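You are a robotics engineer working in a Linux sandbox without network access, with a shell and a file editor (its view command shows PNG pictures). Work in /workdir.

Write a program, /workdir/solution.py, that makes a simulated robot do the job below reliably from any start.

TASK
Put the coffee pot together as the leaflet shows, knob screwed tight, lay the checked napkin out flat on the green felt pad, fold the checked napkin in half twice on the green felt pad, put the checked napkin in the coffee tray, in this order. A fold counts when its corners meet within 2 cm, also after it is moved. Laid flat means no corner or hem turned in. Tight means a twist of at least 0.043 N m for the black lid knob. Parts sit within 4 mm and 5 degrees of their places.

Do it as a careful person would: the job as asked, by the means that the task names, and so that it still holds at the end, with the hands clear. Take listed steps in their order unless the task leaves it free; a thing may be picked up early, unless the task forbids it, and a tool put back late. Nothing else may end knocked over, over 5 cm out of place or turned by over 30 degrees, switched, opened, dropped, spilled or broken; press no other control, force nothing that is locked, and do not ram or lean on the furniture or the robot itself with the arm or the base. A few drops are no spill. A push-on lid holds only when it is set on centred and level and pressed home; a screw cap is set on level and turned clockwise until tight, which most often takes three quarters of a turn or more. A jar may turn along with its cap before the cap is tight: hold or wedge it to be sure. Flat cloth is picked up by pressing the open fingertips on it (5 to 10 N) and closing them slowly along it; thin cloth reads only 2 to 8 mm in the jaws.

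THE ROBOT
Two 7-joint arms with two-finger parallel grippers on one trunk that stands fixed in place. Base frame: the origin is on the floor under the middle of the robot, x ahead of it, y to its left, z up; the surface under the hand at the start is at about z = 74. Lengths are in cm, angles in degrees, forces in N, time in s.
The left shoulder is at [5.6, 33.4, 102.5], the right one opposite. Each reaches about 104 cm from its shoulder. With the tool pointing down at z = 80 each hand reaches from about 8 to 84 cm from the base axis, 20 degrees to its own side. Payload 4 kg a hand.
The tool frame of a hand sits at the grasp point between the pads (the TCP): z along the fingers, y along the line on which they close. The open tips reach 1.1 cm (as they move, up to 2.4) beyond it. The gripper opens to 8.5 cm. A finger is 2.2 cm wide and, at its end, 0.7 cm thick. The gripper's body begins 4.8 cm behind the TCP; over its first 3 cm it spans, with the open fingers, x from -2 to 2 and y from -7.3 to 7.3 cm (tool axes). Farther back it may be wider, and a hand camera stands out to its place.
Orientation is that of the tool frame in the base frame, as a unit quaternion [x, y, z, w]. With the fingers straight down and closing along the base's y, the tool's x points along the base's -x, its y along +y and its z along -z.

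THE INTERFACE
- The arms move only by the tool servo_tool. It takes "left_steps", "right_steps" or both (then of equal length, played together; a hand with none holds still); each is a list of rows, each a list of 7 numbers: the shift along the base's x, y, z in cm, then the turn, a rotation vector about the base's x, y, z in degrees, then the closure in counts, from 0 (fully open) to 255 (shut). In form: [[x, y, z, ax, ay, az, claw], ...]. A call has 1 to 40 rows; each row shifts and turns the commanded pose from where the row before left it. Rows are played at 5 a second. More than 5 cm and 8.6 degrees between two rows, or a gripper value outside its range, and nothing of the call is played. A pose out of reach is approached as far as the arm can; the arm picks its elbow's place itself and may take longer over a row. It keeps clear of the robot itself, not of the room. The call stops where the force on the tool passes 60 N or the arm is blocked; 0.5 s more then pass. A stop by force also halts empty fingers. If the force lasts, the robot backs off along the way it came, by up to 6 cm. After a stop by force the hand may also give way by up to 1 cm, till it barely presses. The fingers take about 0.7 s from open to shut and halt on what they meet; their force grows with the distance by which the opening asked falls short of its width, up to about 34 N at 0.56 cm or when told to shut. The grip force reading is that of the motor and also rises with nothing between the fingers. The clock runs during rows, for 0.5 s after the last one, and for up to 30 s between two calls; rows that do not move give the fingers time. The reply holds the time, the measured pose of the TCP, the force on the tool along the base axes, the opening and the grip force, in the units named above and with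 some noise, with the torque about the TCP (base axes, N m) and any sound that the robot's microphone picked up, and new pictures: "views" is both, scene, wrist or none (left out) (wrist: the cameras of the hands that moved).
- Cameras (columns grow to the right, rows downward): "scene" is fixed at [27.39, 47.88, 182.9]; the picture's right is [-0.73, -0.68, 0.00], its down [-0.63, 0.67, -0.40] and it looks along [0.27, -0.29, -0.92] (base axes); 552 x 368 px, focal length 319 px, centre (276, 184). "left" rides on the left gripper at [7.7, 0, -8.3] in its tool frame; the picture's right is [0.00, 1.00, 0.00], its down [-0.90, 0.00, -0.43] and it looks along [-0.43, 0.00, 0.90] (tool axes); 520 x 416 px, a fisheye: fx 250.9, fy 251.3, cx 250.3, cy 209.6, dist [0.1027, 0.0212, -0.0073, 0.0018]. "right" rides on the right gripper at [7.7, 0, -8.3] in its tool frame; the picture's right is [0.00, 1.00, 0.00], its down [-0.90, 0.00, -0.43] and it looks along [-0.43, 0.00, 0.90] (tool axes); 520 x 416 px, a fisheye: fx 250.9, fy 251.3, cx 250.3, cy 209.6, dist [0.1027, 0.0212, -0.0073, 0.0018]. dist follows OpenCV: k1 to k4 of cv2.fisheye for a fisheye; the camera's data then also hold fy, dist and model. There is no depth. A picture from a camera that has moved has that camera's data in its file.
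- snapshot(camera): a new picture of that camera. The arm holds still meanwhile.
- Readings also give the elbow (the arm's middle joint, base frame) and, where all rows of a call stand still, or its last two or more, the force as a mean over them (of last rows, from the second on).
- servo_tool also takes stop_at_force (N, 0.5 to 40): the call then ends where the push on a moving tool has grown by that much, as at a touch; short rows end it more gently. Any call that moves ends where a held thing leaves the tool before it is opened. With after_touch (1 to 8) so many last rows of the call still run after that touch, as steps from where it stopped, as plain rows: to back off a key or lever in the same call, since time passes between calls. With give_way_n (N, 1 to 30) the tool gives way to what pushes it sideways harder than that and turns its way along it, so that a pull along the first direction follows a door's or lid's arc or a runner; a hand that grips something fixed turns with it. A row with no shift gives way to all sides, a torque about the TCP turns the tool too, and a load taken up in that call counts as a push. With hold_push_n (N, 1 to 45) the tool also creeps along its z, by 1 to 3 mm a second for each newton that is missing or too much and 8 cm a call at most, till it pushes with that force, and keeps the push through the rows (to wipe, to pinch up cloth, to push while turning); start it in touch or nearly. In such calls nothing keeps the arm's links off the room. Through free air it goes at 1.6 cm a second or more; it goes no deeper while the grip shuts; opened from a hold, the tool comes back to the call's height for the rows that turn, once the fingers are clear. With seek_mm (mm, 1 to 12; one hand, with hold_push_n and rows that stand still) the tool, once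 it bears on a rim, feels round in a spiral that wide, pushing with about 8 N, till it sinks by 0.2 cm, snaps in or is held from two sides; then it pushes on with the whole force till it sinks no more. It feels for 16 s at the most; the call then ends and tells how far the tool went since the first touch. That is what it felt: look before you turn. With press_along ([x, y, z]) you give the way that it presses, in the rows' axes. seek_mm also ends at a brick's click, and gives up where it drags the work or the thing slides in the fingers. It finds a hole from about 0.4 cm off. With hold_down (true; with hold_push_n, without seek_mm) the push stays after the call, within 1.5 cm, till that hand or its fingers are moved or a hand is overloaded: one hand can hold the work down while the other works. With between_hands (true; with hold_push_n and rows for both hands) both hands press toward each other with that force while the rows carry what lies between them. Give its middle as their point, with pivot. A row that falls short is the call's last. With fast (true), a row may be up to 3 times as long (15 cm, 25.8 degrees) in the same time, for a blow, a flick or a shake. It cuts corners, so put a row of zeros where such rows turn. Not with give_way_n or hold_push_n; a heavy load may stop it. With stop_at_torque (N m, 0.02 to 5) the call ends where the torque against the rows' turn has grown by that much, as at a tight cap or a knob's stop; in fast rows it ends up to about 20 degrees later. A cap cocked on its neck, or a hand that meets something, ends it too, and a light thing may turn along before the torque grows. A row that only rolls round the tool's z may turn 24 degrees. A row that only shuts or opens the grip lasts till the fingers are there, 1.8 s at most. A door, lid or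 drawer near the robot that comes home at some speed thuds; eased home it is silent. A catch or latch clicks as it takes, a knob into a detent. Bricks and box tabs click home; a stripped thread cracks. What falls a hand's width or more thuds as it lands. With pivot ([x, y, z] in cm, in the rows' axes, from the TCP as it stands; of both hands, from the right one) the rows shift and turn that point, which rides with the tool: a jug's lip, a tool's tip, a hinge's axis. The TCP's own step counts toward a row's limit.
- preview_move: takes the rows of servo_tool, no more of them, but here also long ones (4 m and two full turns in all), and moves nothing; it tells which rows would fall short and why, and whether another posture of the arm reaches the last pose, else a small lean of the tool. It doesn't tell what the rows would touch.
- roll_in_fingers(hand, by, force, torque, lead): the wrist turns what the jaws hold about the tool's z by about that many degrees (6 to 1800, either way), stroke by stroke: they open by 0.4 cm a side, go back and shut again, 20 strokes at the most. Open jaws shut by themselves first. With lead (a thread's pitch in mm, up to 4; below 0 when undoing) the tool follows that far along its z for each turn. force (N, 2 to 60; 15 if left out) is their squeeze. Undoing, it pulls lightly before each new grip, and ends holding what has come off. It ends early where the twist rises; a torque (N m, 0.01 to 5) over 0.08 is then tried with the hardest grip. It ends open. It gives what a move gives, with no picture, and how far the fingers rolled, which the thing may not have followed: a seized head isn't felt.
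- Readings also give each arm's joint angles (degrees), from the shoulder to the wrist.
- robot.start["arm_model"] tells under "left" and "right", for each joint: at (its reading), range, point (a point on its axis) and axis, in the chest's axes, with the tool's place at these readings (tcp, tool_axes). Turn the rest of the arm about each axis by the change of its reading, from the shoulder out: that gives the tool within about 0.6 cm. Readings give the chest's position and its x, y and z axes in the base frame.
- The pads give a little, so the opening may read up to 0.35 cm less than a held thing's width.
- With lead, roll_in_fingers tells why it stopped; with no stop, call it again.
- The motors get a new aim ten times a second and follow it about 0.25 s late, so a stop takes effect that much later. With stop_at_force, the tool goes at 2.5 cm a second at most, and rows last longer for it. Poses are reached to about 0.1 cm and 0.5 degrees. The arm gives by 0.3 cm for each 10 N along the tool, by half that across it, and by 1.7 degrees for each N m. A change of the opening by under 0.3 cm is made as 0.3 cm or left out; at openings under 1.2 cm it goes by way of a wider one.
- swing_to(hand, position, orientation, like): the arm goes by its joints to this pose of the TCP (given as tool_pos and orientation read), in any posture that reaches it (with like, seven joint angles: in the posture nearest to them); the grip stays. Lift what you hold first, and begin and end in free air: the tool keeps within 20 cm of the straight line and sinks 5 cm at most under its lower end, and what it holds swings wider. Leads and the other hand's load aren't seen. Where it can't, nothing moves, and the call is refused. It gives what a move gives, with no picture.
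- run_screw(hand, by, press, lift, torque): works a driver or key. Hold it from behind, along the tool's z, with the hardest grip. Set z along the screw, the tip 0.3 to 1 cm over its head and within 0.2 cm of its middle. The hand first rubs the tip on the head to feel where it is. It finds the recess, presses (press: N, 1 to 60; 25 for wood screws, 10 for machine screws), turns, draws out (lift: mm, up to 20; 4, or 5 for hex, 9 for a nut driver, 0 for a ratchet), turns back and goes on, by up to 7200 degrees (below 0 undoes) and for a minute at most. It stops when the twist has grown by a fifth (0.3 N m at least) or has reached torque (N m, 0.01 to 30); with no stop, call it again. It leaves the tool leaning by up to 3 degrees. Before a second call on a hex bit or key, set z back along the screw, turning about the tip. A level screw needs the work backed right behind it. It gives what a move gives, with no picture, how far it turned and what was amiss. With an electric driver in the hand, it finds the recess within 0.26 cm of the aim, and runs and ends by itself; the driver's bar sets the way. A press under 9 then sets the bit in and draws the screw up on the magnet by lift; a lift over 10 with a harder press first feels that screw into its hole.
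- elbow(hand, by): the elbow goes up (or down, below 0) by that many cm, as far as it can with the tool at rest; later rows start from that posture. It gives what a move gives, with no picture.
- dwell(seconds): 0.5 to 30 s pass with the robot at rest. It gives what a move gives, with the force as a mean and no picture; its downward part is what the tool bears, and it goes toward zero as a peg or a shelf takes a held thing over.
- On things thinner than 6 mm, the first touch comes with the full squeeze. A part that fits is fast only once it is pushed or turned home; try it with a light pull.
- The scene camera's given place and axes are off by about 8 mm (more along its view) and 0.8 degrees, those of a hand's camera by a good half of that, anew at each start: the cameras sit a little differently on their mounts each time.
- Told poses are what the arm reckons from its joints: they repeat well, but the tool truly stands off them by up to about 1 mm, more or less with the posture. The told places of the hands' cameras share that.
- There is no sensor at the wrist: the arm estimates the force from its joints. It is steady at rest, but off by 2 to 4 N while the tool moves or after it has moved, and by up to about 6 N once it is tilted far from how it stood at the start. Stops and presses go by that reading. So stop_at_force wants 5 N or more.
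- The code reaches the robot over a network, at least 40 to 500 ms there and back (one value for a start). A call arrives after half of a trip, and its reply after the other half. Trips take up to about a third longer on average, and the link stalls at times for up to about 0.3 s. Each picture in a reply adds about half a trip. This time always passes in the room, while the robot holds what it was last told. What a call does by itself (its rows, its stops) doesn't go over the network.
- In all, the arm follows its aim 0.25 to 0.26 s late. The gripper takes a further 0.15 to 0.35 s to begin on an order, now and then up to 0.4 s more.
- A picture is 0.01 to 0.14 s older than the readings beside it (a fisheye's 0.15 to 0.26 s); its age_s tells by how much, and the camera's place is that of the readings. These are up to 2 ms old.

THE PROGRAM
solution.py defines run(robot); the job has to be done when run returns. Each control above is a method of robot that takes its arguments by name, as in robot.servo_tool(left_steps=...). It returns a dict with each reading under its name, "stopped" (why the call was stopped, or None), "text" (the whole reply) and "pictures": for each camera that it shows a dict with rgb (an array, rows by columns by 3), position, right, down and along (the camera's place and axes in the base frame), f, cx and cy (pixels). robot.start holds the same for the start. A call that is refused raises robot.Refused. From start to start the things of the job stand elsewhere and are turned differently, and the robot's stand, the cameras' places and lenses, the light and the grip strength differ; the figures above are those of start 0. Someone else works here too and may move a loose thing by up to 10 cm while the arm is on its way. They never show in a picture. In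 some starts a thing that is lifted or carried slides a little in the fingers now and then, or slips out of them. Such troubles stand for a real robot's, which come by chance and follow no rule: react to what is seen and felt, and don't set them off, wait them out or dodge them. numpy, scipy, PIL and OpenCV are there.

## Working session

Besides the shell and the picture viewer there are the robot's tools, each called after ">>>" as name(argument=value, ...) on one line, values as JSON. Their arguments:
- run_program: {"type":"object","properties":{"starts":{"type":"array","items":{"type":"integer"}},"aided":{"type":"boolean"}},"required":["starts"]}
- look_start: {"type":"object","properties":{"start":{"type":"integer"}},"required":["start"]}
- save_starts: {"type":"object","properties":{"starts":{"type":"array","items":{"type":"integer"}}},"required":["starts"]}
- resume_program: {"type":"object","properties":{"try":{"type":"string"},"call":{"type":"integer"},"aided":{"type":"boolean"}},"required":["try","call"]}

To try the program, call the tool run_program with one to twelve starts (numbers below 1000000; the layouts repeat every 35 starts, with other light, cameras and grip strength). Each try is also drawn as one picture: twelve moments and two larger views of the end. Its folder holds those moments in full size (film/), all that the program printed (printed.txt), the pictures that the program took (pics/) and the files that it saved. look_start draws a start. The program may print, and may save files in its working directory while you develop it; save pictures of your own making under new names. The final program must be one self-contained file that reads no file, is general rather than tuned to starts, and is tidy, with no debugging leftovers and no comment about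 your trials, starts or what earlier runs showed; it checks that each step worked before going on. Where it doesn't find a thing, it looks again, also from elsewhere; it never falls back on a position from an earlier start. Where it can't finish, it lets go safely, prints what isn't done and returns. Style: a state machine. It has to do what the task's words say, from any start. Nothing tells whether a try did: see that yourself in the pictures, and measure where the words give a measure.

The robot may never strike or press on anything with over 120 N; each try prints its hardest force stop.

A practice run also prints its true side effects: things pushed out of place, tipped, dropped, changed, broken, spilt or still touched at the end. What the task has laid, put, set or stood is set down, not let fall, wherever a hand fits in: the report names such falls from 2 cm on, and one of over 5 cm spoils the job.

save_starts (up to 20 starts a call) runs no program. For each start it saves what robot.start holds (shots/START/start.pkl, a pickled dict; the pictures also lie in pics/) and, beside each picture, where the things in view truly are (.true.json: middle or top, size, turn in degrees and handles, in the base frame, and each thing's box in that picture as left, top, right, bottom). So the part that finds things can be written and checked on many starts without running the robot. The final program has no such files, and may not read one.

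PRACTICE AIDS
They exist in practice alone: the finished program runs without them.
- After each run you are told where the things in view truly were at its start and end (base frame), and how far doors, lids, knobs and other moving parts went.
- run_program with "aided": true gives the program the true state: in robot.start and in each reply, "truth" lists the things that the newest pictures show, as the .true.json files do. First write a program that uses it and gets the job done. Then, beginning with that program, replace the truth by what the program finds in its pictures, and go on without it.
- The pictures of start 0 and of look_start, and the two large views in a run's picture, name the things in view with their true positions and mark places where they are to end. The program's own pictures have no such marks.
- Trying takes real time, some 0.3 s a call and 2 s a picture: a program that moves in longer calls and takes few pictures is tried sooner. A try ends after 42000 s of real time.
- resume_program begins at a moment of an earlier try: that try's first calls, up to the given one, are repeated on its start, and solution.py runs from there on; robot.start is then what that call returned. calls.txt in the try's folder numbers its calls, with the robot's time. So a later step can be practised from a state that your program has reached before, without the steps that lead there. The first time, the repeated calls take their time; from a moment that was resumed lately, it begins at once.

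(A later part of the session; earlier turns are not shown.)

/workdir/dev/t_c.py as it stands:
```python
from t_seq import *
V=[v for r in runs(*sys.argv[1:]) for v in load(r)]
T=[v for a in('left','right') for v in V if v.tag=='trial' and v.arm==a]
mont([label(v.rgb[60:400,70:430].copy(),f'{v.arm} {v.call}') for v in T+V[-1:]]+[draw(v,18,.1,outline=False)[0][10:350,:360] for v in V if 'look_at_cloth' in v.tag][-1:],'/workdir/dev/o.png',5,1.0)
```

>>> run_program(starts=[8,9,10,11,12,13,14,15,16,17,18,19], aided=true)

```text
start 8: the program ran to its end; ended at 713 s after 277 calls; force stops 0; side effects: none; picture: runs/066_start8/film.png
truly, at the start (base frame, cm): blue enamel pot middle [70.8, 23.2, 80.0], turned 0.0 degrees; filter chamber middle [67.5, 35.0, 78.0], turned -90.0 degrees; coffee tamper middle [74.7, 47.2, 76.7], turned 142.0 degrees; water sieve middle [50.7, 42.6, 74.9], turned 95.0 degrees; enamel lid middle [52.0, 21.6, 75.5], turned -84.0 degrees; black lid knob middle [51.5, 30.7, 75.1], turned 150.0 degrees; checked napkin middle [51.8, -40.8, 75.6], its own corners [[45.0, -32.5, 74.1], [41.5, -40.5, 75.0], [62.3, -44.3, 74.2], [52.2, -35.5, 74.8]], 23% lying open; green felt pad top [58.0, -4.7, 74.4], turned -90.0 degrees; coffee tray top [87.5, -28.6, 74.5], turned -118.0 degrees
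truly, at the end (base frame, cm): blue enamel pot middle [70.8, 23.2, 80.0], turned 0.0 degrees; filter chamber middle [67.5, 35.0, 78.0], turned -90.0 degrees; coffee tamper middle [74.7, 47.2, 76.7], turned 142.0 degrees; water sieve middle [50.7, 42.6, 74.9], turned 95.0 degrees; enamel lid middle [52.0, 21.6, 75.5], turned -84.0 degrees; black lid knob middle [51.5, 30.7, 75.1], turned 150.0 degrees; checked napkin middle [86.8, -29.3, 74.8], its own corners [[92.2, -38.1, 75.1], [92.4, -37.3, 75.3], [92.8, -36.9, 75.4], [91.6, -38.2, 75.0]], 26% lying open; green felt pad top [58.0, -4.7, 74.4], turned -90.0 degrees; coffee tray top [87.5, -28.6, 74.5], turned -118.0 degrees
lay_by_two: the fingers do not hold the cloth
lay_by_two: the fingers do not hold the cloth
lay_by_two: the fingers do not hold the cloth
lay_by_two: the fingers do not hold the cloth

start 9: the program ran to its end; ended at 553 s after 196 calls; force stops 0; side effects: none; picture: runs/066_start9/film.png
truly, at the start (base frame, cm): blue enamel pot middle [65.2, 29.8, 80.0], turned 15.0 degrees; filter chamber middle [67.0, 51.6, 78.0], turned 1.0 degrees; coffee tamper middle [55.9, 44.4, 76.7], turned -82.0 degrees; water sieve middle [53.6, 57.3, 74.9], turned 31.0 degrees; enamel lid middle [43.4, 31.3, 75.5], turned -128.0 degrees; black lid knob middle [47.9, 42.5, 75.1], turned -133.0 degrees; checked napkin middle [49.0, -24.4, 76.2], its own corners [[44.4, -15.5, 74.1], [39.8, -23.6, 75.0], [56.9, -28.3, 74.5], [50.9, -19.0, 74.2]], 18% lying open; green felt pad top [58.0, 5.3, 74.4], turned -90.0 degrees; coffee tray top [76.8, -27.1, 74.5], turned -92.0 degrees
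truly, at the end (base frame, cm): blue enamel pot middle [66.1, 30.8, 80.0], turned 23.0 degrees; filter chamber middle [67.0, 51.6, 78.0], turned 1.0 degrees; coffee tamper middle [55.9, 44.4, 76.7], turned -82.0 degrees; water sieve middle [53.6, 57.3, 74.9], turned 31.0 degrees; enamel lid middle [43.4, 31.3, 75.5], turned -128.0 degrees; black lid knob middle [47.9, 42.5, 75.1], turned -133.0 degrees; checked napkin middle [48.1, 1.9, 74.6], its own corners [[55.8, 16.8, 75.3], [54.4, -13.9, 75.2], [55.2, -14.0, 74.5], [56.9, 16.1, 74.9]], 50% lying open; green felt pad top [58.0, 5.3, 74.4], turned -90.0 degrees; coffee tray top [81.4, -29.4, 74.5], turned -106.0 degrees
lay_by_two: the fingers do not hold the cloth
lay_by_two: the fingers do not hold the cloth
lay_by_two: the fingers do not hold the cloth
carry: the move fell short
the napkin does not lie as it should after 0 folds
Not done: laying the napkin out flat; folding the napkin twice; putting the napkin in the tray.

start 10: the program ran to its end; ended at 505 s after 186 calls; force stops 0; side effects: none; picture: runs/066_start10/film.png
truly, at the start (base frame, cm): blue enamel pot middle [69.4, 38.9, 80.0], turned -15.0 degrees; filter chamber middle [72.1, 59.3, 78.0], turned -70.0 degrees; coffee tamper middle [57.6, 63.0, 76.7], turned -3.0 degrees; water sieve middle [50.7, 48.4, 74.9], turned -80.0 degrees; enamel lid middle [48.2, 33.3, 75.5], turned -44.0 degrees; black lid knob middle [46.2, 62.5, 75.1], turned -40.0 degrees; checked napkin middle [56.6, -26.0, 75.5], its own corners [[48.7, -13.9, 74.1], [46.5, -22.2, 74.7], [63.4, -32.3, 74.1], [62.2, -20.2, 74.4]], 31% lying open; green felt pad top [63.0, 10.3, 74.4], turned -90.0 degrees; coffee tray top [82.4, -24.0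, 74.5], turned -72.0 degrees
truly, at the end (base frame, cm): blue enamel pot middle [69.4, 38.9, 80.0], turned -15.0 degrees; filter chamber middle [72.1, 59.3, 78.0], turned -70.0 degrees; coffee tamper middle [57.6, 63.0, 76.7], turned -3.0 degrees; water sieve middle [50.7, 48.4, 74.9], turned -80.0 degrees; enamel lid middle [48.2, 33.3, 75.5], turned -44.0 degrees; black lid knob middle [46.2, 62.5, 75.1], turned -40.0 degrees; checked napkin middle [84.4, -23.7, 74.9], its own corners [[92.7, -28.5, 74.6], [91.1, -27.6, 75.1], [93.7, -27.6, 74.8], [92.9, -28.5, 75.0]], 25% lying open; green felt pad top [63.0, 10.3, 74.4], turned -90.0 degrees; coffee tray top [82.4, -24.0, 74.5], turned -72.0 degrees

start 11: the program ran to its end; ended at 532 s after 196 calls; force stops 0; side effects: none; picture: runs/066_start11/film.png
truly, at the start (base frame, cm): blue enamel pot middle [71.1, 21.6, 80.0], turned 2.0 degrees; filter chamber middle [74.5, 39.7, 78.0], turned -148.0 degrees; coffee tamper middle [48.2, 49.2, 76.7], turned -108.0 degrees; water sieve middle [48.1, 35.1, 74.9], turned -69.0 degrees; enamel lid middle [42.0, 20.2, 75.5], turned -169.0 degrees; black lid knob middle [58.9, 41.3, 75.1], turned 66.0 degrees; checked napkin middle [49.3, -39.8, 75.9], its own corners [[46.1, -30.7, 74.1], [40.6, -36.5, 74.1], [53.1, -41.2, 78.1], [56.5, -35.7, 74.7]], 20% lying open; green felt pad top [58.0, -4.7, 74.4], turned -90.0 degrees; coffee tray top [88.7, -34.3, 74.5], turned -57.0 degrees
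truly, at the end (base frame, cm): blue enamel pot middle [71.1, 21.6, 80.0], turned 2.0 degrees; filter chamber middle [74.5, 39.7, 78.0], turned -148.0 degrees; coffee tamper middle [48.2, 49.2, 76.7], turned -108.0 degrees; water sieve middle [48.1, 35.1, 74.9], turned -69.0 degrees; enamel lid middle [42.0, 20.2, 75.5], turned -169.0 degrees; black lid knob middle [58.9, 41.3, 75.1], turned 66.0 degrees; checked napkin middle [91.0, -34.3, 74.8], its own corners [[100.6, -35.4, 75.3], [101.3, -35.7, 74.7], [100.8, -35.4, 74.7], [100.8, -35.7, 74.6]], 26% lying open; green felt pad top [58.0, -4.7, 74.4], turned -90.0 degrees; coffee tray top [88.7, -34.3, 74.5], turned -57.0 degrees
lay_by_two: no clear way for the left hand

start 12: the program ran to its end; ended at 474 s after 172 calls; force stops 0; side effects: none; picture: runs/066_start12/film.png
truly, at the start (base frame, cm): blue enamel pot middle [67.4, 30.2, 80.0], turned 17.0 degrees; filter chamber middle [75.6, 51.2, 78.0], turned -141.0 degrees; coffee tamper middle [59.3, 46.1, 76.7], turned -99.0 degrees; water sieve middle [44.9, 54.4, 74.9], turned 83.0 degrees; enamel lid middle [42.7, 31.5, 75.5], turned -109.0 degrees; black lid knob middle [63.1, 57.4, 75.1], turned 155.0 degrees; checked napkin middle [49.5, -29.6, 75.7], its own corners [[39.5, -21.4, 74.1], [39.2, -28.6, 74.8], [57.7, -30.1, 74.1], [49.8, -23.4, 74.6]], 23% lying open; green felt pad top [58.0, 5.3, 74.4], turned -90.0 degrees; coffee tray top [85.5, -26.0, 74.5], turned -93.0 degrees
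truly, at the end (base frame, cm): blue enamel pot middle [67.4, 30.2, 80.0], turned 17.0 degrees; filter chamber middle [75.6, 51.2, 78.0], turned -141.0 degrees; coffee tamper middle [59.3, 46.1, 76.7], turned -99.0 degrees; water sieve middle [44.9, 54.4, 74.9], turned 83.0 degrees; enamel lid middle [42.7, 31.5, 75.5], turned -109.0 degrees; black lid knob middle [63.1, 57.4, 75.1], turned 155.0 degrees; checked napkin middle [49.1, 3.4, 74.5], its own corners [[56.6, -12.4, 75.1], [56.3, 18.6, 75.0], [56.1, 19.3, 74.6], [56.5, -11.5, 74.8]], 50% lying open; green felt pad top [58.0, 5.3, 74.4], turned -90.0 degrees; coffee tray top [85.5, -26.0, 74.5], turned -93.0 degrees
carry: the move fell short
the napkin does not lie as it should after 0 folds
Not done: laying the napkin out flat; folding the napkin twice; putting the napkin in the tray.

start 13: the program ran to its end; ended at 815 s after 287 calls; force stops 0; side effects: none; picture: runs/066_start13/film.png
truly, at the start (base frame, cm): blue enamel pot middle [63.7, 44.4, 80.0], turned -17.0 degrees; filter chamber middle [73.7, 63.9, 78.0], turned 22.0 degrees; coffee tamper middle [54.6, 68.2, 76.7], turned -154.0 degrees; water sieve middle [44.7, 54.9, 74.9], turned -95.0 degrees; enamel lid middle [43.6, 42.0, 75.5], turned 95.0 degrees; black lid knob middle [55.3, 58.0, 75.1], turned 154.0 degrees; checked napkin middle [51.6, -18.9, 75.7], its own corners [[46.5, -10.7, 74.1], [41.6, -17.0, 75.5], [56.3, -21.3, 74.1], [54.8, -14.6, 74.1]], 24% lying open; green felt pad top [58.0, 15.3, 74.4], turned -90.0 degrees; coffee tray top [74.3, -21.2, 74.5], turned -93.0 degrees
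truly, at the end (base frame, cm): blue enamel pot middle [63.7, 44.4, 80.0], turned -17.0 degrees; filter chamber middle [73.7, 63.9, 78.0], turned 22.0 degrees; coffee tamper middle [54.6, 68.2, 76.7], turned -154.0 degrees; water sieve middle [44.7, 54.9, 74.9], turned -95.0 degrees; enamel lid middle [43.6, 42.0, 75.5], turned 95.0 degrees; black lid knob middle [55.3, 58.0, 75.1], turned 154.0 degrees; checked napkin middle [49.1, 12.7, 74.3], its own corners [[64.1, -3.0, 74.5], [65.0, 28.0, 74.5], [35.6, 28.2, 72.2], [33.9, -2.5, 72.5]], 98% lying open; green felt pad top [58.0, 15.3, 74.4], turned -90.0 degrees; coffee tray top [74.3, -21.2, 74.5], turned -93.0 degrees; coffee tray middle [74.3, -21.2, 75.5], turned -93.0 degrees
lay_by_two: the fingers do not hold the cloth
grip_end: the fingers do not hold the cloth
grip_end: the fingers do not hold the cloth
grip_end: the fingers do not hold the cloth
grip_end: the fingers do not hold the cloth
grip_end: the fingers do not hold the cloth
grip_end: the fingers do not hold the cloth
grip_end: the fingers do not hold the cloth
Not done: folding the napkin twice; putting the napkin in the tray.

start 14: the program ran to its end; ended at 547 s after 213 calls; force stops 0; side effects: none; picture: runs/066_start14/film.png
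truly, at the start (base frame, cm): blue enamel pot middle [65.1, 20.4, 80.0], turned 8.0 degrees; filter chamber middle [66.8, 35.6, 78.0], turned -86.0 degrees; coffee tamper middle [63.9, 48.9, 76.7], turned -88.0 degrees; water sieve middle [51.6, 49.4, 74.9], turned 11.0 degrees; enamel lid middle [44.1, 27.0, 75.5], turned 164.0 degrees; black lid knob middle [53.7, 31.8, 75.1], turned -87.0 degrees; checked napkin middle [47.7, -38.5, 76.0], its own corners [[40.4, -29.7, 74.1], [37.3, -39.1, 74.7], [58.4, -42.7, 74.1], [52.2, -31.3, 75.6]], 28% lying open; green felt pad top [58.0, -4.7, 74.4], turned -90.0 degrees; coffee tray top [78.9, -39.7, 74.5], turned -99.0 degrees
truly, at the end (base frame, cm): blue enamel pot middle [65.1, 20.4, 80.0], turned 8.0 degrees; filter chamber middle [66.8, 35.6, 78.0], turned -86.0 degrees; coffee tamper middle [63.9, 48.9, 76.7], turned -88.0 degrees; water sieve middle [51.6, 49.4, 74.9], turned 11.0 degrees; enamel lid middle [44.1, 27.0, 75.5], turned 164.0 degrees; black lid knob middle [53.7, 31.8, 75.1], turned -87.0 degrees; checked napkin middle [78.9, -40.3, 74.8], its own corners [[86.0, -46.6, 74.6], [85.8, -47.3, 74.6], [85.7, -48.0, 74.6], [84.3, -48.7, 74.9]], 26% lying open; green felt pad top [58.0, -4.7, 74.4], turned -90.0 degrees; coffee tray top [78.9, -39.7, 74.5], turned -99.0 degrees
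lay_by_two: the fingers do not hold the cloth

start 15: the program ran to its end; ended at 743 s after 310 calls; force stops 0; side effects: none; picture: runs/066_start15/film.png
truly, at the start (base frame, cm): blue enamel pot middle [66.5, 32.0, 80.0], turned 174.0 degrees; filter chamber middle [69.5, 45.6, 78.0], turned -89.0 degrees; coffee tamper middle [42.1, 45.3, 76.7], turned -6.0 degrees; water sieve middle [56.1, 52.1, 74.9], turned 142.0 degrees; enamel lid middle [44.5, 28.3, 75.5], turned -124.0 degrees; black lid knob middle [74.5, 57.0, 75.1], turned -22.0 degrees; checked napkin middle [48.4, -28.6, 75.8], its own corners [[40.6, -19.2, 74.1], [37.6, -28.3, 74.1], [56.3, -29.8, 74.1], [48.0, -24.2, 75.7]], 26% lying open; green felt pad top [58.0, 5.3, 74.4], turned -90.0 degrees; coffee tray top [89.0, -19.6, 74.5], turned -99.0 degrees
truly, at the end (base frame, cm): blue enamel pot middle [66.5, 32.0, 80.0], turned 174.0 degrees; filter chamber middle [69.5, 45.6, 78.0], turned -89.0 degrees; coffee tamper middle [42.1, 45.3, 76.7], turned -6.0 degrees; water sieve middle [56.1, 52.1, 74.9], turned 142.0 degrees; enamel lid middle [44.5, 28.3, 75.5], turned -124.0 degrees; black lid knob middle [74.5, 57.0, 75.1], turned -22.0 degrees; checked napkin middle [49.4, 2.8, 74.4], its own corners [[34.1, -12.4, 72.6], [64.4, -12.1, 76.2], [64.4, 17.8, 75.4], [35.1, 18.2, 72.2]], 97% lying open; green felt pad top [58.0, 5.3, 74.4], turned -90.0 degrees; coffee tray top [89.0, -19.6, 74.5], turned -99.0 degrees
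lay_by_two: the fingers do not hold the cloth
lay_by_two: the fingers do not hold the cloth
grip_end: the fingers do not hold the cloth
grip_end: the fingers do not hold the cloth
grip_end: the fingers do not hold the cloth
grip_end: the fingers do not hold the cloth
grip_end: the fingers do not hold the cloth
grip_end: the fingers do not hold the cloth
grip_end: the fingers do not hold the cloth
grip_end: the fingers do not hold the cloth
Not done: folding the napkin twice; putting the napkin in the tray.

start 16: the program ran to its end; ended at 682 s after 226 calls; force stops 0; side effects: none; picture: runs/066_start16/film.png
truly, at the start (base frame, cm): blue enamel pot middle [60.8, 32.5, 80.0], turned 100.0 degrees; filter chamber middle [67.7, 55.5, 78.0], turned -172.0 degrees; coffee tamper middle [54.2, 58.2, 76.7], turned 33.0 degrees; water sieve middle [46.1, 42.8, 74.9], turned -103.0 degrees; enamel lid middle [42.9, 29.1, 75.5], turned 75.0 degrees; black lid knob middle [40.4, 58.2, 75.1], turned 112.0 degrees; checked napkin middle [51.0, -24.2, 75.6], its own corners [[43.1, -16.3, 74.1], [40.8, -23.6, 75.4], [60.7, -28.3, 74.1], [53.3, -19.2, 75.9]], 26% lying open; green felt pad top [58.0, 5.3, 74.4], turned -90.0 degrees; coffee tray top [84.9, -28.4, 74.5], turned -95.0 degrees
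truly, at the end (base frame, cm): blue enamel pot middle [59.9, 28.0, 80.2], turned 173.0 degrees; filter chamber middle [67.7, 55.5, 78.0], turned -172.0 degrees; coffee tamper middle [54.2, 58.2, 76.7], turned 33.0 degrees; water sieve middle [46.1, 42.8, 74.9], turned -103.0 degrees; enamel lid middle [42.9, 29.1, 75.5], turned 75.0 degrees; black lid knob middle [40.4, 58.2, 75.1], turned 112.0 degrees; checked napkin middle [58.1, 5.0, 74.5], its own corners [[73.5, 20.0, 74.9], [42.4, 20.1, 74.5], [42.5, -10.6, 74.5], [73.6, -10.0, 74.8]], 98% lying open; green felt pad top [58.0, 5.3, 74.4], turned -90.0 degrees; coffee tray top [84.9, -28.4, 74.5], turned -95.0 degrees
Not done: putting the coffee pot together; laying the napkin out flat; folding the napkin twice; putting the n

start 17: the program ran to its end; ended at 692 s after 238 calls; force stops 0; side effects: none; picture: runs/066_start17/film.png
truly, at the start (base frame, cm): blue enamel pot middle [65.5, 29.9, 80.1], turned -178.0 degrees; filter chamber middle [50.5, 47.7, 78.0], turned 176.0 degrees; coffee tamper middle [72.4, 46.0, 76.7], turned -47.0 degrees; water sieve middle [70.3, 60.0, 74.9], turned 90.0 degrees; enamel lid middle [44.5, 30.9, 75.5], turned 14.0 degrees; black lid knob middle [61.5, 39.9, 75.1], turned -170.0 degrees; checked napkin middle [50.1, -22.1, 75.9], its own corners [[45.6, -11.6, 74.5], [42.9, -19.5, 75.1], [47.4, -23.9, 78.1], [55.0, -15.7, 74.1]], 21% lying open; green felt pad top [58.0, 5.3, 74.4], turned -90.0 degrees; coffee tray top [74.8, -31.8, 74.5], turned -84.0 degrees
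truly, at the end (base frame, cm): blue enamel pot middle [65.5, 29.9, 80.1], turned -178.0 degrees; filter chamber middle [50.5, 47.7, 78.0], turned 176.0 degrees; coffee tamper middle [72.4, 46.0, 76.7], turned -47.0 degrees; water sieve middle [70.3, 60.0, 74.9], turned 90.0 degrees; enamel lid middle [44.5, 30.9, 75.5], turned 14.0 degrees; black lid knob middle [61.5, 39.9, 75.1], turned -170.0 degrees; checked napkin middle [75.7, -32.4, 74.8], its own corners [[83.1, -38.8, 75.0], [82.9, -38.9, 75.4], [83.0, -38.9, 74.6], [82.9, -39.3, 75.1]], 26% lying open; green felt pad top [58.0, 5.3, 74.4], turned -90.0 degrees; coffee tray top [74.8, -31.8, 74.5], turned -84.0 degrees; coffee tray middle [74.8, -31.8, 75.5], turned -84.0 degrees
lay_by_two: no clear way for the left hand
lay_by_two: the fingers do not hold the cloth

start 18: the program ran to its end; ended at 658 s after 228 calls; force stops 0; side effects: none; picture: runs/066_start18/film.png
truly, at the start (base frame, cm): blue enamel pot middle [71.5, 40.7, 80.0], turned 17.0 degrees; filter chamber middle [75.7, 61.2, 78.0], turned -126.0 degrees; coffee tamper middle [38.7, 58.3, 76.7], turned 105.0 degrees; water sieve middle [52.5, 56.2, 74.9], turned -135.0 degrees; enamel lid middle [45.9, 38.2, 75.5], turned -34.0 degrees; black lid knob middle [62.3, 62.1, 75.1], turned -148.0 degrees; checked napkin middle [51.1, -16.0, 75.8], its own corners [[46.0, -4.3, 74.4], [42.3, -10.6, 74.5], [58.5, -19.0, 74.1], [57.2, -12.3, 74.1]], 25% lying open; green felt pad top [58.0, 15.3, 74.4], turned -90.0 degrees; coffee tray top [83.0, -19.7, 74.5], turned -115.0 degrees
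truly, at the end (base frame, cm): blue enamel pot middle [71.5, 40.7, 80.0], turned 17.0 degrees; filter chamber middle [75.7, 61.2, 78.0], turned -126.0 degrees; coffee tamper middle [38.7, 58.3, 76.7], turned 105.0 degrees; water sieve middle [52.5, 56.2, 74.9], turned -135.0 degrees; enamel lid middle [45.9, 38.2, 75.5], turned -34.0 degrees; black lid knob middle [62.3, 62.1, 75.1], turned -148.0 degrees; checked napkin middle [49.0, 10.6, 74.9], its own corners [[55.2, 2.1, 75.0], [55.2, 2.6, 75.0], [51.2, 10.2, 75.5], [54.3, 3.6, 74.5]], 27% lying open; green felt pad top [58.0, 15.3, 74.4], turned -90.0 degrees; coffee tray top [83.0, -19.7, 74.5], turned -115.0 degrees
lay_by_two: the move fell short
the napkin does not lie as it should after 2 folds
Not done: laying the napkin out flat; folding the napkin twice; putting the napkin in the tray.

start 19: the program ran to its end; ended at 645 s after 252 calls; force stops 0; side effects: none; picture: runs/066_start19/film.png
truly, at the start (base frame, cm): blue enamel pot middle [71.3, 37.1, 80.0], turned 5.0 degrees; filter chamber middle [74.3, 50.6, 78.0], turned -101.0 degrees; coffee tamper middle [41.0, 57.2, 76.7], turned 55.0 degrees; water sieve middle [48.2, 42.4, 74.9], turned 158.0 degrees; enamel lid middle [68.7, 66.0, 75.5], turned -87.0 degrees; black lid knob middle [58.2, 49.2, 75.1], turned 119.0 degrees; checked napkin middle [48.9, -19.9, 75.5], its own corners [[40.8, -10.1, 74.1], [38.7, -20.4, 74.3], [56.4, -21.4, 74.1], [49.0, -15.1, 74.4]], 23% lying open; green felt pad top [58.0, 10.3, 74.4], turned -90.0 degrees; coffee tray top [83.3, -21.7, 74.5], turned -62.0 degrees; coffee tray middle [83.3, -21.7, 75.5], turned -62.0 degrees
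truly, at the end (base frame, cm): blue enamel pot middle [71.5, 37.8, 80.0], turned 7.0 degrees; filter chamber middle [74.3, 50.6, 78.0], turned -101.0 degrees; coffee tamper middle [41.0, 57.2, 76.7], turned 55.0 degrees; water sieve middle [48.2, 42.4, 74.9], turned 158.0 degrees; enamel lid middle [68.7, 66.0, 75.5], turned -87.0 degrees; black lid knob middle [58.2, 49.2, 75.1], turned 119.0 degrees; checked napkin middle [80.5, -19.6, 75.7], its own corners [[93.2, -22.2, 74.6], [71.0, -17.3, 75.9], [91.5, -24.9, 75.1], [92.9, -23.6, 75.4]], 29% lying open; green felt pad top [58.0, 10.3, 74.4], turned -90.0 degrees; coffee tray top [85.6, -22.5, 74.5], turned -62.0 degrees
lay_by_two: the fingers do not hold the cloth
lay_by_two: the fingers do not hold the cloth
```

```bash
cd /workdir; ls; ls dev; wc -l src/*; cat dev/lg.sh dev/l2.sh dev/mk.sh; ls -d */066* runs/066* 2>/dev/null
```

```text
__pycache__
dev
pics
runs
shots
solution.py
src
start0
base0.py
cam0.py
cs.sh
e1.py
e10.py
e11.py
e12.py
e13.py
e2.py
e3.py
e4.py
e5.py
e6.py
e7.py
e8.py
e9.py
ed.py
kin.py
l2.sh
last.sh
ld.py
lg.sh
lib.py
mk.sh
mont.py
mounts.pkl
o.png
o_fold_hang.py
orth.py
res.sh
show.sh
src_bak1
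src_bak2
t_all.py
t_b.py
t_c.py
t_cal.py
t_close.py
t_corner.py
t_curl.py
t_edge.py
t_f.py
t_heap.py
t_held.py
t_ir.py
t_leaf.py
t_m.py
t_mv.py
t_one.py
t_p2.py
t_p3.py
t_p4.py
t_p5.py
t_p6.py
t_p7.py
t_parts.py
t_pat.py
t_pf.py
t_pinch.py
t_plan.py
t_ps.py
t_quad.py
t_sag.py
t_seq.py
t_side.py
t_sq.py
t_tip.py
t_tray.py
t_wall.py
tr.sh
x1.py
x2.py
x3.py
x4.py
x5.py
x6.py
x7.py
x8.py
x9.py
x_cloth.py
xb.py
xc.py
xf.py
xr.py
   70 src/a_geom.py
  149 src/b_view.py
  253 src/c_arm.py
   95 src/d_table.py
  130 src/e_parts.py
  153 src/f_cloth.py
  440 src/m_job.py
  282 src/n_cloth.py
  195 src/o_fold.py
   61 src/y_run.py
   74 src/z_dev.py
 1902 total
#!/bin/bash
# compact log: lg.sh run [width]
grep -v ' pic ' /workdir/runs/$1/log.txt -h | sed -e 's/servo_tool//; s/ q\[[^]]*\]//g; s/|[0-9]*\] */] /; s/, /,/g; s/  */ /g' -e "s/'//g" | cut -c1-${2:-200}
#!/bin/bash
cd /workdir; date; r=$(ls runs | tail -1); dev/lg.sh $r 230 | grep -E '\] (TRIAL|far_end|astray|TRAY|tray|pinched|PRINT)|STOP|Error'; grep -o 'E-[0-9]*' runs/$r/log.txt | sort | tail -1; cd dev; python3 t_c.py ${r%%_*}
#!/bin/bash
# usage: mk.sh [experiment files]  -> dev build of solution.py
cd /workdir; cat $(ls src/[a-y]_*.py) "$@" src/z_dev.py > solution.py; cat $(ls src/[a-y]_*.py) > dev/lib.py; python3 -m py_compile solution.py && wc -l solution.py
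runs/066_start10
runs/066_start10
runs/066_start11
runs/066_start11
runs/066_start12
runs/066_start12
runs/066_start13
runs/066_start13
runs/066_start14
runs/066_start14
runs/066_start15
runs/066_start15
runs/066_start16
runs/066_start16
runs/066_start17
runs/066_start17
runs/066_start18
runs/066_start18
runs/066_start19
runs/066_start19
runs/066_start8
runs/066_start8
runs/066_start9
runs/066_start9
```

```bash
cd /workdir; cat src/o_fold.py
```

```text
JAWS_OUT = 1.9  # from the table's edge to the middle of the jaws


def side_goal(arm, tips, lean, flip, gap=SHUT, toe=0.0):
    """The goal with the fingertips there, pointing inward from the arm's own side.

    flip rolls the jaws away from the robot, and toe turns the fingers away from it.
    """
    axes = turn(UP * arm.side * toe) @ attitude(arm.side * flip, (0, -arm.side * lean))
    return Goal(tips - tip_length(gap) * axes[:, 2], axes, gap)


class EdgeWork(ClothWork):
    """Slides the napkin's near end just over the table's edge, where the jaws can take its corners by their faces.

    The napkin has been folded so many times. Its end overhangs by so much, and the fingertips reach in by bite.
    """

    patience = 16
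    folds, overhang, bite = 0, 2.4, 1.6

    def __init__(self, rig):
        super().__init__(rig)
        self.hands = rig.arms
        self.piece = None
        self.turned = self.folds == 0

    def measure(self, folds, lengthwise):
        """Finds the piece as a Rectangle; it has to have the size that goes with so many folds."""
        shape = self.look_at_cloth().quadrangle()
        report("FOLD%d" % folds, shape)
        wanted = SIDE / np.array([(1, 1), (1, 2) if lengthwise else (2, 1), (2, 2)][folds])
        size = np.array([shape.hems[::2].mean(), shape.hems[1::2].mean()])
        if (shape.middles[3] - self.pad.centre) @ self.pad.axes[0] < TABLE_EDGE + 2.5 and abs(size[0] - wanted[0]) < 7:
            size[0] = wanted[0]
        if np.abs(size - wanted).max() > 1.3 or shape.waviness > 2:
            raise Spoilt("the napkin does not lie as it should after %d folds" % folds)
        yaw = float(wrap(bearing(shape.middles[1] - shape.middles[3])))
        self.piece = Rectangle(shape.middles[1] - size[0] / 2 * heading(yaw), yaw, size)

    def slide(self, *poses):
        """Moves the piece through the poses: whole by two hands, folded by the spread fingers of one."""
        if self.folds:
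            self.shove(poses, {self.rig.right: [0.5, 0]}, 8.4, -90 * (self.folds == 1))
        else:
            self.shove(poses, {arm: [-8, 10 * arm.side] for arm in self.rig.arms})
        self.room.napkin = np.array(poses[-1][:2])

    @property
    def ready(self):
        """Where the piece has to lie to be gripped."""
        centre = self.pad.place([TABLE_EDGE - self.overhang + self.piece.size[0] / 2, (-2.6, -7, -5)[self.folds]])
        return self.piece._replace(centre=centre, yaw=self.pad.yaw)

    def at_edge(self, *stations):
        """Paths for the hands through the stations (out from the table's edge, in from the cloth's side, height, gap)."""
        sides = dict(zip(self.rig.arms, (self.piece.corners[[3, 0]] - self.pad.centre) @ self.pad.axes[1]))
        return {arm: [side_goal(arm, at(self.pad.place([TABLE_EDGE - out, sides[arm] - arm.side * inside]), TABLE + height), 55, 0, gap, 4)
                      for out, inside, height, gap in stations] for arm in self.hands}

    # The states.

    def begin(self):
        return self.assess

    def assess(self):
        self.measure(self.folds, self.turned)
        if not self.turned:
            return self.quarter_turn
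        astray = np.abs((self.piece.corners - self.ready.corners) @ self.pad.axes.T).max(0)
        note("astray", astray, self.piece)
        return self.slide_to_edge if astray[0] > 0.45 or astray[1] > 1.2 else self.grip_end

    def quarter_turn(self):
        """Turns the piece clockwise, which brings its loose corners to the near right."""
        middle = self.pad.place([-1, -2])
        self.slide([*self.piece.centre, self.piece.yaw + 90], [*middle, 80], [*middle, -2])
        self.turned = True
        return self.assess

    def slide_to_edge(self):
        self.slide(*([*piece.centre, piece.yaw] for piece in (self.piece, self.ready)))
        return self.assess

    def grip_end(self):
        """The lower fingers come up under the drooping corners, stroking them outward."""
        rig = self.rig
        for arm, (goal,) in self.at_edge((-2, -6, 24, 7)).items():
            rig.swing(arm, goal)
        rig.go(self.at_edge((0, 0.5, 6, 7)))
        rig.go(self.at_edge((2.1, 0.5, 4, 7), (2.1, 0.5, 0, 7), (JAWS_OUT, self.bite + 2.8, -1.3, 7)), step=1.2, rest=1)
        both(rig, "in", self.hands)
        rig.go(self.at_edge((JAWS_OUT, self.bite + 0.35, 0.4, 1.5)), step=0.3, rest=2)
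        rig.go(self.at_edge((JAWS_OUT, self.bite, 0.1, SHUT)), rest=4)
        both(rig, "shut", self.hands)
        self.check_hold(self.hands)
        return self.carry


class Folding(EdgeWork):
    """Halves the napkin by turning its near end over onto its far end."""

    def __init__(self, rig, folds):
        self.folds = folds
        super().__init__(rig)
        self.spare = {}

    def over_piece(self, *stations, inside=EdgeWork.bite, gap=SHUT):
        """Paths for both hands through the stations (back from the piece's far end, height, flip)."""
        def goal(arm, back, height, flip):
            tips = at(self.piece.place(self.piece.size / 2 * [1, arm.side] - [back + self.spare[arm], arm.side * inside]), PAD_TOP + height)
            options = []
            for lean, short in sorted(itertools.product(range(45, -15, -5), range(0, 60, 10)), key=lambda way: way[1] - way[0]):
                wide = side_goal(arm, tips + [0, arm.side * (inside + 0.5), 0], lean, flip - short)
                options.append((min(self.ease(arm, wide), 90 + arm.side * arm.posture(wide)[6]), lean, flip - short))
                if options[-1][0] > 0.2:
                    break
            return side_goal(arm, tips, *max(options)[1:], gap)

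        return {arm: [goal(arm, *station) for station in stations] for arm in self.hands}

    # The states.

    def carry(self):
        """Lifting draws the far end nearer; from the top of the arc the cameras see where it has come to rest."""
        rig = self.rig
        ends = (self.piece.corners[[3, 0]] - self.pad.centre) @ self.pad.axes[0]
        self.spare = dict(zip(rig.arms, TABLE_EDGE - JAWS_OUT - ends))
        self.piece = self.piece._replace(centre=self.piece.place([-9.5, 0]))
        self.bear(self.over_piece((20, 5, 25), (19, 17, 70), (15, 14, 92), (10.5, 11, 115)), step=1.5, rest=2)
        self.piece = far_end({arm.side: rig.picture(arm) for arm in rig.arms}, self.piece) or self.piece
        note("TRIAL top", self.piece.corners[1:3], NAP())
        self.room.napkin = self.piece.place([SIDE / 4, 0])
        self.bear(self.over_piece((6, 7, 145), (2.3, 3.5, 172), (0, 1.1, 179)), step=1.0, rest=1)
        both(rig, "down", self.hands)
        out = [self.over_piece((0, height, 179), inside=inside, gap=1.6) for inside, height in [(self.bite, 1.4)] * 3 + [(-1, 1.4), (-1, 5)]]
        rig.move({arm: [step[arm][0] for step in out] for arm in rig.arms}, step=0.8)
        rig.move(self.over_piece((12, 22, 100), inside=-4, gap=1.6))
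        for arm in rig.arms:
            rig.swing(arm, self.rest_goal(arm))
        return self.check

    def check(self):
        self.measure(self.folds + 1, False)


class Stowing(EdgeWork):
    """Holds the napkin's four corners together and tows it by them: over the table, over the rim and into the tray."""

    folds, overhang, bite = 2, 2.8, 2.1

    def __init__(self, rig):
        super().__init__(rig)
        self.arm = rig.right
        self.hands = [self.arm]

    def tow_path(self, onward):
        """Goals along a curve that ends in the tray, heading onward; the hand turns as the trailing napkin does."""
        tray, start, tail = self.room.tray, self.arm.fingertips[:2], self.piece.centre
        controls = np.array([start, start + 14 * heading(-35), tray.centre - 28 * onward, tray.centre + 7 * heading(bearing(onward) - 7)])
        path = []
        for share in np.linspace(0, 1, 21)[1:]:
            place = np.array([1, 3, 3, 1]) * share ** np.arange(4) * (1 - share) ** np.arange(3, -1, -1) @ controls
            tail = place - 10 * unit(place - tail)
            yaw = bearing(place - tail) + 135
            lean = np.interp(norm(place - start), [0, 14], [55, 10]) * heading(yaw + 110)
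            height = np.interp(tray.beyond(place), [4, 12], [6.0, 2.5])
            path.append(self.holding_goal(self.arm, at(place, TABLE + height), yaw, lean))
        return path

    # The states.

    def begin(self):
        return self.assess if self.sight_tray(self.room.tray.centre + self.search_shift("begin")) else self.begin

    def carry(self):
        arm, onward = self.arm, heading(wrap(self.room.tray.yaw + 45 + 42, 90) - 42)
        self.turned = False
        self.bear({arm: self.tow_path(onward)}, step=1.5, rest=2)
        self.check_hold([arm])
        watch(self.rig, "towed")
        self.rig.move({arm: [fingertips_at(at(arm.fingertips, TRAY_FLOOR + 1.2), arm.axes, SHUT)]}, step=0.5, stop_at_force=8)
        sweep = [(0, 0.3)] * 4 + [(1.5, 1), (2.5, 3.5), (0, 9)]
        self.bear({arm: [arm.within_reach(Goal(arm.pos + at(ahead * onward, up), arm.axes, 2.0)) for ahead, up in sweep]}, step=0.8)
        return self.check

    def check(self):
        view = self.view_tray(self.room.tray.centre)
        self.room.tray = tray = find_tray(view, self.room.tray.centre, self.pad, least=0.9) or self.room.tray
        cloth = Cloth(view, tray.centre, self.room)
        c = NAP(); note("TRAY", norm(c[:, None] - c).max(), c, cloth.area, tray.beyond(cloth.outline).max(), (cloth.centre - tray.centre) @ tray.axes.T, Rectangle.around(cloth.outline))
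        if tray.beyond(cloth.centre) > -6.5 or not 0.6 < cloth.area / (SIDE / 2) ** 2 < 1.35:
            raise Spoilt("the napkin does not lie folded in the tray")
```

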